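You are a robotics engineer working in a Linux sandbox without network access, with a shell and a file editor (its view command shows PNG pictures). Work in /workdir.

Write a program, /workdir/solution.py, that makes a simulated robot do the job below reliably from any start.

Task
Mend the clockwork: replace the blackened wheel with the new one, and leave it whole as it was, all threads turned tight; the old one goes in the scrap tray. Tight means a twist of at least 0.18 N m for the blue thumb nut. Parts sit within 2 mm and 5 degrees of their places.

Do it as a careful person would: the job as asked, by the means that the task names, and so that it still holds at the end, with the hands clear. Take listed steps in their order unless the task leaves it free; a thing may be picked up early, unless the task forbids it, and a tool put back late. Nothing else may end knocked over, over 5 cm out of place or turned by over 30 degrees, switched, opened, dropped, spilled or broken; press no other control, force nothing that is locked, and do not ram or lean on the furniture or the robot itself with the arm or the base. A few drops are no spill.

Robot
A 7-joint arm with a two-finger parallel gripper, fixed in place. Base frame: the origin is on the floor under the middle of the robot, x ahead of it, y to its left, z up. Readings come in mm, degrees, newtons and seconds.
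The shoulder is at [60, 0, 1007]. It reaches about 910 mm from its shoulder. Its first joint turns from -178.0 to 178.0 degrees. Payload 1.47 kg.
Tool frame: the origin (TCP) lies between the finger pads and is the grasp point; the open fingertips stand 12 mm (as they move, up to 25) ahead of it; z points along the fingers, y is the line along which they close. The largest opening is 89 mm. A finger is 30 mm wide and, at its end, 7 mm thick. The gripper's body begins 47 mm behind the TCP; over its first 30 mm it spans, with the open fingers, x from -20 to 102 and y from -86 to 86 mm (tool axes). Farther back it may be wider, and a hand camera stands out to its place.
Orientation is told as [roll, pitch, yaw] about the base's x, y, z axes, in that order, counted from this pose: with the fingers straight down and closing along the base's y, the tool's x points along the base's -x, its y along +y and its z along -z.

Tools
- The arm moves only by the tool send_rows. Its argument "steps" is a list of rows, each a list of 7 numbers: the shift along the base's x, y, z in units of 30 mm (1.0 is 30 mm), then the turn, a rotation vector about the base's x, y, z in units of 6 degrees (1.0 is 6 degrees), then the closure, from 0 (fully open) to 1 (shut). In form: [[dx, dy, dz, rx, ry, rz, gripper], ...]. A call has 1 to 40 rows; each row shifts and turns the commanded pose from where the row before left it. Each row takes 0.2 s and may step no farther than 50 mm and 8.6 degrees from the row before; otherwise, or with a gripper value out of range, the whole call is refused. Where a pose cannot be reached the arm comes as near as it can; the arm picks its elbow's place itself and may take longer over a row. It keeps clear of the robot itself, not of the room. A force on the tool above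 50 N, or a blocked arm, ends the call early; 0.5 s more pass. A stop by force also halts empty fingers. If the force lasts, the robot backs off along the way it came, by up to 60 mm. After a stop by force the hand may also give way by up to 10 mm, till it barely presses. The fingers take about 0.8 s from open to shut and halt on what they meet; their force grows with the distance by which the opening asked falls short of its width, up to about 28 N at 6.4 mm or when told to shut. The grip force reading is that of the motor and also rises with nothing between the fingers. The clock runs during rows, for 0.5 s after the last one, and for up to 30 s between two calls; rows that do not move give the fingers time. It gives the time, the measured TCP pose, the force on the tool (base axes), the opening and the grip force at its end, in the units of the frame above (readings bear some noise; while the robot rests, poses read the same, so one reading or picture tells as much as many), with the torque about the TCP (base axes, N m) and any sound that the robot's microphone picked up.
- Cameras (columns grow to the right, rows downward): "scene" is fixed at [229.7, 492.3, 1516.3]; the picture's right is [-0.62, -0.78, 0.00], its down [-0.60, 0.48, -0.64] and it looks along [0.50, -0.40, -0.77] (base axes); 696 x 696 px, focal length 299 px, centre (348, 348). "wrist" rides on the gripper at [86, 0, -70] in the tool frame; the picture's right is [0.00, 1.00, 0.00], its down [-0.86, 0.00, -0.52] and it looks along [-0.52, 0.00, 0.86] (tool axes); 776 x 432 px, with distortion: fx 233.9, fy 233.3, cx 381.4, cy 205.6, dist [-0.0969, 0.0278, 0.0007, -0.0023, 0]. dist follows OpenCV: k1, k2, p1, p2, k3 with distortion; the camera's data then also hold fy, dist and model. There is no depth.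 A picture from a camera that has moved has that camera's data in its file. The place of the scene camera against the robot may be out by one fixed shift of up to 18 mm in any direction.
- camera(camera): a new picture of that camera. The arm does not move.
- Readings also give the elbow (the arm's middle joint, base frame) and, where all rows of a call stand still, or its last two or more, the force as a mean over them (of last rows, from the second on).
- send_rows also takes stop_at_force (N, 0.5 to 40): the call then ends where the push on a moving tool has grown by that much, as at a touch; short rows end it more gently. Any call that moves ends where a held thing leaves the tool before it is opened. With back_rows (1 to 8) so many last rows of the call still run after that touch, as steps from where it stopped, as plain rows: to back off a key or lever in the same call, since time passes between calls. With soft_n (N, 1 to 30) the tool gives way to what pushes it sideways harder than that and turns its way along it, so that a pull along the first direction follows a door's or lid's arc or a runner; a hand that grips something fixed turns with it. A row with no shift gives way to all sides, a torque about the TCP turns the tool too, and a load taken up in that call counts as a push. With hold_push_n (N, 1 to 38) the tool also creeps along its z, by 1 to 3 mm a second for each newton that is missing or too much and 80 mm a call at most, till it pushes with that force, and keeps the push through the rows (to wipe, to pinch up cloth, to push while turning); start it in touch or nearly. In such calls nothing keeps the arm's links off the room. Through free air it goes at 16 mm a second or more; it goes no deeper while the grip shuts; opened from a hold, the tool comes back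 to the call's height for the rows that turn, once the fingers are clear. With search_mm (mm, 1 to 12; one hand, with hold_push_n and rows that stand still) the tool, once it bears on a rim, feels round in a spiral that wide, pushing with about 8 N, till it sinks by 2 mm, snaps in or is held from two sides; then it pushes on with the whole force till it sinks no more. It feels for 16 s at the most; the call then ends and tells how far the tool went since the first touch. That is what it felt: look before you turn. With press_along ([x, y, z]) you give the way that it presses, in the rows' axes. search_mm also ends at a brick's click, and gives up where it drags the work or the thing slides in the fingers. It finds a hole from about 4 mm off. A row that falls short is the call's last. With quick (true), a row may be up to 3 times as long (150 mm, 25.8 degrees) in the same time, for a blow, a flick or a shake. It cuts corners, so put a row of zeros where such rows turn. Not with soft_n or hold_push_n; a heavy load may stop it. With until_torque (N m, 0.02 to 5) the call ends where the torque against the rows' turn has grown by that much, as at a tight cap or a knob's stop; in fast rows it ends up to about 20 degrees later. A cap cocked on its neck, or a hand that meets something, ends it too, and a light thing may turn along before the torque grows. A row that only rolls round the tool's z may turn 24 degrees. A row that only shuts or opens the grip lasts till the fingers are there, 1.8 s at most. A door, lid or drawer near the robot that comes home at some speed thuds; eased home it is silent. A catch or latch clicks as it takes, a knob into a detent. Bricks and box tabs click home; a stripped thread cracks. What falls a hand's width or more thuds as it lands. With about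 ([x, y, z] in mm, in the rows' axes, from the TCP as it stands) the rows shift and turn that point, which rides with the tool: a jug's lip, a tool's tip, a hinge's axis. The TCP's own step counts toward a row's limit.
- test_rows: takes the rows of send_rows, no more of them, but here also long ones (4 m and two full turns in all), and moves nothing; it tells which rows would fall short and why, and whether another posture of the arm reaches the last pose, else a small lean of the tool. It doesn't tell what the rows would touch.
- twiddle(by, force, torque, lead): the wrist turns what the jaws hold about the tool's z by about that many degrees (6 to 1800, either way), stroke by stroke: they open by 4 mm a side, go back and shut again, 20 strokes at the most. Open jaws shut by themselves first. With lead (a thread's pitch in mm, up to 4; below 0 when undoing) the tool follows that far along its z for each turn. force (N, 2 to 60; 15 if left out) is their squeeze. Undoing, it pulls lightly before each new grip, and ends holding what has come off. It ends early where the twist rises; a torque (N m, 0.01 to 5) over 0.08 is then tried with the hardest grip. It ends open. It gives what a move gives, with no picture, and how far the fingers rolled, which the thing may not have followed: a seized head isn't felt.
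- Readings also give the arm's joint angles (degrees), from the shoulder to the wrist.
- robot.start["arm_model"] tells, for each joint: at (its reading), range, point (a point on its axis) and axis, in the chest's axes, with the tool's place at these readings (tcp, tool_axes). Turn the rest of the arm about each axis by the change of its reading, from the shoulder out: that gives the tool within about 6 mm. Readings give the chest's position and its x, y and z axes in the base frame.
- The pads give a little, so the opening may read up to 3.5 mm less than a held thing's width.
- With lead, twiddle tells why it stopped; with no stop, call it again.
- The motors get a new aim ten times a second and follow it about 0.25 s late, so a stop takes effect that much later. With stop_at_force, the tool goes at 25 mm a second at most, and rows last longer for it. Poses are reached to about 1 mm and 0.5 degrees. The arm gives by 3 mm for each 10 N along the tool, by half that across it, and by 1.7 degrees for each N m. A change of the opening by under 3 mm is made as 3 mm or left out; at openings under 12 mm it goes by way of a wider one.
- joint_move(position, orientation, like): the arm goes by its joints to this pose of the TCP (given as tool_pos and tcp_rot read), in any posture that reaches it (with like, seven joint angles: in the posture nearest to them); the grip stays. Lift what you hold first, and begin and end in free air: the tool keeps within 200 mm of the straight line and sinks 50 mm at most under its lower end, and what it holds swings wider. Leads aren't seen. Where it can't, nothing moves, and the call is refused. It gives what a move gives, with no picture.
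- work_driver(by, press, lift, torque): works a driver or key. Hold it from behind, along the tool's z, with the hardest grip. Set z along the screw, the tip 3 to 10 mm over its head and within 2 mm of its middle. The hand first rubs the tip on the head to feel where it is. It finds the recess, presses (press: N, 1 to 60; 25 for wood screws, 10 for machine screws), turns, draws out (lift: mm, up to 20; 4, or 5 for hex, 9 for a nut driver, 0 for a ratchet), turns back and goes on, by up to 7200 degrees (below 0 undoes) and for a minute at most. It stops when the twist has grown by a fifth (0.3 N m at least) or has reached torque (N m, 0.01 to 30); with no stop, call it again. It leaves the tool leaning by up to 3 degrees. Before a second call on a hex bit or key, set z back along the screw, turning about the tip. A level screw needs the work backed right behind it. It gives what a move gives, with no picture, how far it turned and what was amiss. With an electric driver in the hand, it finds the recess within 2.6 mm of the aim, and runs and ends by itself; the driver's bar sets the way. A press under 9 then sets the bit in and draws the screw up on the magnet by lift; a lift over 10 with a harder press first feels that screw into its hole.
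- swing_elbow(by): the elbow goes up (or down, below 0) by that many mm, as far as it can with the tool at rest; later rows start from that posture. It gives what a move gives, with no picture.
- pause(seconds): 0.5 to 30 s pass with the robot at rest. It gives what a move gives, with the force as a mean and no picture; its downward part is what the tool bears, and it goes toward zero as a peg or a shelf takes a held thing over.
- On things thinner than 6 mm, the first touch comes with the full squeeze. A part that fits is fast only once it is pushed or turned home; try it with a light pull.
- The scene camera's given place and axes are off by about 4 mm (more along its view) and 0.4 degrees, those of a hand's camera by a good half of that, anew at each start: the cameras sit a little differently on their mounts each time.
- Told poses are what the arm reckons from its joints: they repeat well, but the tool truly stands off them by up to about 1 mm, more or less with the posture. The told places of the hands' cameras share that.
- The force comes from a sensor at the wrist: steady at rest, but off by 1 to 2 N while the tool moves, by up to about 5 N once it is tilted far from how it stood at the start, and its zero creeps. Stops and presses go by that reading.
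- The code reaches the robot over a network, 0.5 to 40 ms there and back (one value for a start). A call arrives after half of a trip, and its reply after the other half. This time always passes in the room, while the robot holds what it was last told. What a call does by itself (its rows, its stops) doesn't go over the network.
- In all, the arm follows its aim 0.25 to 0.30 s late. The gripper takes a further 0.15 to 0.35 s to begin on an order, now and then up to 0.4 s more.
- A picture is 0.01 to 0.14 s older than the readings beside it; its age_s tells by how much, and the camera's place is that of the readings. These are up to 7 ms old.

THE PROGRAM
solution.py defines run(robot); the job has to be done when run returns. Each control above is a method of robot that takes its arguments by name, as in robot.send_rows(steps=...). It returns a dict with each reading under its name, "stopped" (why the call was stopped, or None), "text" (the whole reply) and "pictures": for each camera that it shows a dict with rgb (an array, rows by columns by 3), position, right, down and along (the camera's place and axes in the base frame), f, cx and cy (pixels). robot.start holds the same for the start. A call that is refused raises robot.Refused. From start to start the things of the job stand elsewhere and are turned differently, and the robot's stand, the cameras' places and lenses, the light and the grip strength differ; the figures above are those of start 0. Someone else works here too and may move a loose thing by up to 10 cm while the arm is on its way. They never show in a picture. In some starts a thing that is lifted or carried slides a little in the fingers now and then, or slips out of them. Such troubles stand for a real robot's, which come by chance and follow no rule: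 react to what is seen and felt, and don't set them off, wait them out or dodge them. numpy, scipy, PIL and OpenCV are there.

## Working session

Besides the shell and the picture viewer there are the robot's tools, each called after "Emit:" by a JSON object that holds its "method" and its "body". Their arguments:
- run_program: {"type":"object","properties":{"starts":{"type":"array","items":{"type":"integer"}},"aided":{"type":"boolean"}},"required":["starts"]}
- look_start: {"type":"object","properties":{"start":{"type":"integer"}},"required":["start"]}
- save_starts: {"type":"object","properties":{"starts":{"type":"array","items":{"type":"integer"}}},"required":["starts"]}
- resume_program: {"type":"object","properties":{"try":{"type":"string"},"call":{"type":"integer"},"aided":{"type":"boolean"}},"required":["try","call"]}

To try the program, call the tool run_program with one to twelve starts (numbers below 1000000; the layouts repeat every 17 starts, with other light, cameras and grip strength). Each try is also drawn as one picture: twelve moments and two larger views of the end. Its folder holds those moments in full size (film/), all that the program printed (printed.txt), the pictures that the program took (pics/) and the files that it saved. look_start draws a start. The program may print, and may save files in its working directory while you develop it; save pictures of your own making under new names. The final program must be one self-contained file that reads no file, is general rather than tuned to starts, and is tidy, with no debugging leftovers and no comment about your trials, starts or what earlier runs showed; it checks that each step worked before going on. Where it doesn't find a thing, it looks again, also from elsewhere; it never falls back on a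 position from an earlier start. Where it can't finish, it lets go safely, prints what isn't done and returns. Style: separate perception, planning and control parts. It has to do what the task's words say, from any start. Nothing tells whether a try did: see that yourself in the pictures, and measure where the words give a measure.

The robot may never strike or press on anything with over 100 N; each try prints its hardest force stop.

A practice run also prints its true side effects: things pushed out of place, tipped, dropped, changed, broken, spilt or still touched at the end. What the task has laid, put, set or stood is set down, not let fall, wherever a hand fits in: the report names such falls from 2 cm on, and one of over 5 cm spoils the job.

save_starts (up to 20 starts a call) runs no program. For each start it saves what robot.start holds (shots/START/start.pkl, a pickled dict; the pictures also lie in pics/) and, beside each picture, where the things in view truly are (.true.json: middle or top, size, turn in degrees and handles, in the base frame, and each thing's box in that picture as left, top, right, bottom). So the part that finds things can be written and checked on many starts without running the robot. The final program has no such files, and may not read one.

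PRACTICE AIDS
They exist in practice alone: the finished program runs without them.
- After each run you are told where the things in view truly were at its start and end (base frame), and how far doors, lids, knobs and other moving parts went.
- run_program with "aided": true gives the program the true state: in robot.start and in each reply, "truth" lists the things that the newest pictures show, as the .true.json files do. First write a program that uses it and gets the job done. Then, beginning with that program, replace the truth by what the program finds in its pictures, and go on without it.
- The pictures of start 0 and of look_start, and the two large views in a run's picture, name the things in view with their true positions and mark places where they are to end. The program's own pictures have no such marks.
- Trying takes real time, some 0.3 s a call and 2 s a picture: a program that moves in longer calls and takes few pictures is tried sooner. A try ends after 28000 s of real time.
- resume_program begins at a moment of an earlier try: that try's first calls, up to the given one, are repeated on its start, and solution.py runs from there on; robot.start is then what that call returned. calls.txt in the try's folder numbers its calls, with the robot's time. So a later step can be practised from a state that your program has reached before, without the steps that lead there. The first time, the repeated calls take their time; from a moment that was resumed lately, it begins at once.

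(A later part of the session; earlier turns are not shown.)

```bash
cd /workdir; grep -v "^#" runs/012_start3/log.txt | cut -c1-420; for s in 13 6 9; do echo == $s; grep -E "EXP|TEXT|calibrate|mount|on_its|track" runs/012_start$s/log.txt | cut -c1-600; done; tail -3 runs/012_start2/log.txt; tail -2 runs/012_start5/log.txt
```

```text
    search ['clockwork'] ((0.68, [595.3  -4.2 780. ] y-13.0 t0.0), (0.29, [608.3   3.1 780. ] y1.9 t0.0), (0.24, [525.6  20.4 780. ] y-94.0 t0.0))  12.5s
    calibrate [] (0.78, [595.3  -4.9 780. ] y-12.9 t0.0)  0.5s
mount [ 1.28 -1.55 -1.96 -0.18 -0.21 -0.16]
    search ['scrap tray'] ((0.70, [338.8 303.5 780. ] y135.3 t0.0), (0.58, [353.8 318.2 780. ] y134.3 t0.0))  4.8s
    search ['new wheel'] ((0.53, [522.8 253.4 779.5] y35.7 t0.8), (0.20, [562.6 365.4 774.7] y30.7 t7.6), (0.18, [558.2 445.4 779. ] y41.8 t7.4), (0.15, [548.8 430.1 778.7] y25.0 t2.8), (0.13, [544.9 439.1 781.6] y28.4 t5.2))  2.7s
{'stopped': None, 'text': 'every row is in reach', 'every row is in reach': '', 'truth': [{'name': 'clockwork plate', 'centre': [602.0, 26.0, 817.0], 'size': [172.0, 128.0, 75.0], 'yaw': -13.0, 'tilt': 0, 'foot_top_z': [780.0, 855.0]}, {'name': 'new wheel', 'centre': [523.0, 254.0, 795.0], 'size': [51.0, 51.0, 30.0], 'yaw': -180.0, 'tilt': 0, 'foot_top_z': [780.0, 810.0]}, {'name': 'copper third wheel', 'centre': [59
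{'stopped': None, 'text': 'would fall short: row 2, 3 (row 2: the arm is stretched; short by 7.0 mm and 0.0 degrees; no clear posture reaches the last pose from here)', 'would fall short': 'row 2, 3 (row 2: the arm is stretched; short by 7.0 mm and 0.0 degrees; no clear posture reaches the last pose from here)', 'truth': [{'name': 'clockwork plate', 'centre': [602.0, 26.0, 817.0], 'size': [172.0, 128.0, 75.0], 'yaw':
{'stopped': None, 'text': 'every row is in reach', 'every row is in reach': '', 'truth': [{'name': 'clockwork plate', 'centre': [602.0, 26.0, 817.0], 'size': [172.0, 128.0, 75.0], 'yaw': -13.0, 'tilt': 0, 'foot_top_z': [780.0, 855.0]}, {'name': 'new wheel', 'centre': [523.0, 254.0, 795.0], 'size': [51.0, 51.0, 30.0], 'yaw': -180.0, 'tilt': 0, 'foot_top_z': [780.0, 810.0]}, {'name': 'copper third wheel', 'centre': [59
    track_clock [] (0.79, [595.2  -3.6 780.2] y-12.8 t0.0)  0.1s
    on_its_pin ['first thumb nut'] (0.68, [525.2  12.3 845.3] y-12.8 t0.0)  0.1s
EXP start -13.0
EXP undo 2.5 -0.05 -10.0
EXP undo 5.7 -0.07 -7.0
EXP undo 8.5 -0.06 -4.0
EXP undo 11.6 -0.02 -1.0
EXP undo 14.6 -0.04 2.0
EXP undo 17.8 -0.04 5.0
EXP undo 20.8 -0.03 8.0
EXP undo 23.6 -0.03 11.0
EXP undo 26.7 -0.03 14.0
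EXP undo 29.5 -0.04 17.0
EXP do 26.9 0.0 [-0.04, -0.03] 15.0 
EXP do 23.8 0.01 [0.0, -0.03] 11.0 
EXP do 20.9 0.0 [0.0, 0.0] 9.0 
EXP do 18.0 0.02 [0.0, -0.01] 6.0 
EXP do 15.0 0.01 [-0.01, -0.01] 3.0 
EXP do 11.9 0.0 [-0.02, -0.03] 0.0 
EXP do 8.8 0.03 [0.0, -0.01] -3.0 
EXP do 5.9 0.04 [0.02, 0.01] -5.0 
EXP do 2.9 0.06 [0.04, 0.02] -8.0 
EXP do -0.1 0.1 [0.07, 0.02] -11.0 
EXP do -2.9 0.1 [-0.01, -0.07] -12.0 
EXP do -6.2 0.0 [-0.08, -0.09] -12.0 
EXP do -9.1 0.08 [0.0, 0.01] -13.0 
EXP do -12.1 0.15 [0.09, -0.03] -16.0 
EXP do -14.7 0.15 [0.12, 0.03] -18.0 
EXP do -17.7 0.16 [0.1, 0.05] -20.0 
EXP do -20.9 0.27 [0.19, 0.06] -23.0 
EXP do -23.6 0.21 [0.18, 0.1] -25.0 
EXP do -26.8 0.33 [0.13, 0.06] -27.0 
EXP do -29.9 0.18 [0.07, 0.06] -29.0 
EXP do -32.6 0.39 [0.31, 0.18] -31.0 
EXP do -35.6 0.42 [0.23, 0.24] -33.0 
EXP do -38.7 0.29 [0.13, 0.13] -33.0 
EXP do -41.5 0.26 [0.12, 0.21] -33.0 
EXP do -44.9 0.24 [0.2, 0.12] -34.0 
EXP do -47.8 0.19 [0.2, 0.15] -34.0 
    on_its_pin ['first thumb nut'] (0.63, [525.2  12.2 845.3] y-12.8 t0.0)  0.2s
    track_clock [] (0.79, [596.1  -4.6 780.8] y-12.8 t0.0)  0.0s
== 13
    calibrate [] (0.75, [720.8  35.4 780. ] y-24.6 t0.0)  0.5s
mount [-0.53 -1.73 -1.08 -0.09 -0.07 -0.04]
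    track_clock [] (0.79, [720.8  36.3 780.2] y-24.4 t0.0)  0.1s
    on_its_pin ['first thumb nut'] (0.66, [655.3  66.  845.5] y-24.4 t0.0)  0.1s
EXP start -25.0
EXP undo 2.8 -0.05 -25.0
EXP undo 5.6 -0.04 -24.0
EXP undo 8.9 -0.04 -22.0
EXP undo 11.6 -0.04 -19.0
EXP undo 14.7 -0.04 -16.0
EXP undo 17.8 -0.02 -13.0
EXP undo 20.7 -0.02 -10.0
EXP undo 23.9 -0.02 -7.0
EXP undo 26.9 -0.02 -4.0
EXP undo 30.0 -0.02 -1.0
#38 run<run<<module><_run_code t 66.2 [656.4, 65.4, 871.5] [0.0, -0.6, -58.6] F [0.3, -0.8, 1.4] T [-0.05, 0.13, -0.03] op 24.8 28.0 j7 -103.8 stopped in row 14: the torque grew by the amount asked; the commanded pose is now the measured one 
EXP until 0.1 10.1 -0.03 [-0.03, 0.03, 0.07] -21.0 stopped in row 14: the torque grew by the amount asked; the commanded pose is now the measured one 
#42 run<run<<module><_run_code t 72.1 [656.5, 65.5, 871.5] [0.0, -0.6, -68.6] F [-0.9, -0.2, 1.5] T [-0.02, 0.14, -0.07] op 24.8 28.1 j7 -94.6 stopped in row 8: the torque grew by the amount asked; the commanded pose is now the measured one 
EXP until 0.2 0.1 -0.07 [0.0, 0.01, 0.05] -31.0 stopped in row 8: the torque grew by the amount asked; the commanded pose is now the measured one 
#46 run<run<<module><_run_code t 75.1 [656.5, 65.5, 871.5] [-0.1, -0.6, -68.8] F [-1.1, 0.1, 0.6] T [-0.03, -0.14, -0.14] op 24.8 28.1 j7 -94.4 stopped in row 2: the torque grew by the amount asked; the commanded pose is now the measured one 
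EXP until 0.1 -0.1 -0.14 [-0.06, 0.0, -0.01] -32.0 stopped in row 2: the torque grew by the amount asked; the commanded pose is now the measured one 
#50 run<run<<module><_run_code t 78.2 [656.5, 65.5, 871.4] [0.0, -0.6, -69.0] F [-1.1, -0.1, 0.7] T [-0.04, -0.11, -0.09] op 24.8 27.7 j7 -94.2 stopped in row 2: the torque grew by the amount asked; the commanded pose is now the measured one 
EXP until 0.1 -0.3 -0.09 [-0.06, 0.01, -0.01] -32.0 stopped in row 2: the torque grew by the amount asked; the commanded pose is now the measured one 
    on_its_pin ['first thumb nut'] (0.63, [655.1  65.9 845.9] y-24.4 t0.0)  0.2s
    track_clock [] (0.80, [720.7  35.4 780. ] y-24.5 t0.0)  0.1s
== 6
    calibrate [] (0.75, [598.  174.9 780. ] y-94.2 t0.0)  0.5s
mount [-0.93  1.48 -1.58  0.16 -0.07  0.01]
    track_clock [] (0.67, [598.6 174.4 779.4] y-94.0 t0.0)  0.1s
    on_its_pin ['first thumb nut'] (0.59, [603.7 246.3 844.6] y-94.0 t0.0)  0.1s
EXP start -94.0
EXP undo 2.9 -0.04 -91.0
EXP undo 5.9 -0.03 -88.0
EXP undo 8.9 0.01 -85.0
EXP undo 11.8 -0.02 -82.0
EXP undo 14.8 -0.02 -79.0
EXP undo 17.7 -0.02 -76.0
EXP undo 21.0 -0.02 -73.0
EXP undo 23.8 0.0 -70.0
EXP undo 27.0 -0.02 -67.0
EXP undo 29.8 -0.01 -64.0
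#36 run<run<<module><_run_code t 62.0 [603.8, 247.7, 872.0] [0.2, 0.0, -52.3] F [1.3, 1.4, -0.1] T [-0.09, 0.08, 0.05] op 24.8 27.5 j7 -102.2 stopped in row 22: the torque grew by the amount asked; the commanded pose is now the measured one 
EXP until 0.1 -1.7 0.05 [-0.05, -0.07, -0.05] -91.0 stopped in row 22: the torque grew by the amount asked; the commanded pose is now the measured one 
#40 run<run<<module><_run_code t 68.8 [603.9, 248.0, 871.9] [0.2, 0.0, -65.1] F [0.1, 0.4, -0.1] T [-0.01, 0.07, -0.18] op 24.8 27.8 j7 -90.0 stopped in row 10: the torque grew by the amount asked; the commanded pose is now the measured one 
EXP until 0.2 -14.5 -0.18 [-0.15, -0.14, 0.01] -101.0 stopped in row 10: the torque grew by the amount asked; the commanded pose is now the measured one 
#44 run<run<<module><_run_code t 71.9 [603.9, 248.1, 871.9] [0.2, 0.0, -65.4] F [-0.2, 0.3, 0.0] T [-0.09, 0.01, -0.21] op 24.8 28.1 j7 -89.7 stopped in row 2: the torque grew by the amount asked; the commanded pose is now the measured one 
EXP until 0.1 -14.8 -0.21 [-0.06, 0.02, -0.07] -101.0 stopped in row 2: the torque grew by the amount asked; the commanded pose is now the measured one 
#48 run<run<<module><_run_code t 75.1 [603.9, 248.1, 871.9] [0.1, 0.0, -65.7] F [-0.3, 0.3, 0.0] T [0.07, -0.11, -0.19] op 24.8 27.8 j7 -89.4 stopped in row 2: the torque grew by the amount asked; the commanded pose is now the measured one 
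EXP until 0.1 -15.1 -0.19 [-0.04, -0.11, -0.02] -102.0 stopped in row 2: the torque grew by the amount asked; the commanded pose is now the measured one 
    on_its_pin ['first thumb nut'] (0.58, [603.8 246.3 844.8] y-94.0 t0.0)  0.1s
    track_clock [] (0.78, [598.6 174.3 779.7] y-94.2 t0.0)  0.0s
== 9
    calibrate [] (0.77, [703.8 -51.  780. ] y-2.1 t0.0)  0.3s
mount [-1.08  0.2   3.91  0.01 -0.13 -0.02]
    track_clock [] (0.75, [703.8 -50.8 780.3] y-2.0 t0.0)  0.1s
    on_its_pin ['first thumb nut'] (0.71, [631.9 -48.2 845.4] y-2.0 t0.0)  0.1s
EXP start -2.0
EXP undo 2.7 0.02 -2.0
EXP undo 5.9 -0.06 0.0
EXP undo 8.9 -0.04 3.0
EXP undo 11.9 -0.03 6.0
EXP undo 15.1 -0.03 9.0
EXP undo 17.9 -0.02 11.0
EXP undo 20.8 -0.02 14.0
EXP undo 23.8 -0.02 17.0
EXP undo 26.8 -0.02 20.0
EXP undo 29.8 -0.02 23.0
    TEXT time: 69.4 | tool_pos: [631.4, -47.9, 871.8] | tcp_rot: [0.1, 0.0, -59.2] | force: [0.1, 0.0, 0.0] | mean force: [0.37, -0.02, 0.03] | ft_torque: [0.0, 0.02, 0.01] | opening: 37.6 | finger_force: 0.0 | joint angles: [-8.7, 25.1, 4.6, 99.7, -2.3, 55.2, -124.1] | elbow: [231.2, -22.0, 1250.2] | chest position: [-0.1, -0.0, 1007.0] | chest axes: [[1.0, 0.0, 0.0], [0.0, 1.0, 0.0], [0.0, 0.0, 1.0]] | fingers rolled: 31.0 | strokes: 2 | stopped: the twist at the wrist rose to the torque asked for
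EXP twiddle -17.0 the twist at the wrist rose to the torque asked for
    on_its_pin ['first thumb nut'] (0.67, [631.7 -48.3 845.1] y-2.0 t0.0)  0.2s
    track_clock [] (0.73, [703.5 -50.9 780. ] y-2.0 t0.0)  0.0s
#7 SNAP 2 look<run<run<<module>
    search ['clockwork'] ((0.71, [740.6  75.2 780. ] y-26.1 t0.0), (0.30, [725.   74.9 780. ] y-41.8 t0.0), (0.26, [675.6 134.3 780. ] y-126.8 t0.0))  13.9s
#8 move<run<run<<module> t 24.4 [733.7, 80.9, 1005.4] [0.0, 0.4, -143.5] F [0.3, 0.0, 0.4] T [-0.01, 0.05, 0.0] op 88.8 0.0 j7 -30.9  
    search ['clockwork'] ((0.63, [734. 106. 780.] y-50.8 t0.0), (0.24, [717.3 114.3 780. ] y-65.6 t0.0), (0.18, [757.5 108.  780. ] y-30.5 t0.0))  13.4s
#8 move<run<run<<module> t 23.9 [728.1, 110.2, 1005.4] [-0.1, 0.2, -141.2] F [0.4, 0.2, -0.2] T [-0.02, 0.06, -0.01] op 88.9 0.1 j7 -30.5  
```

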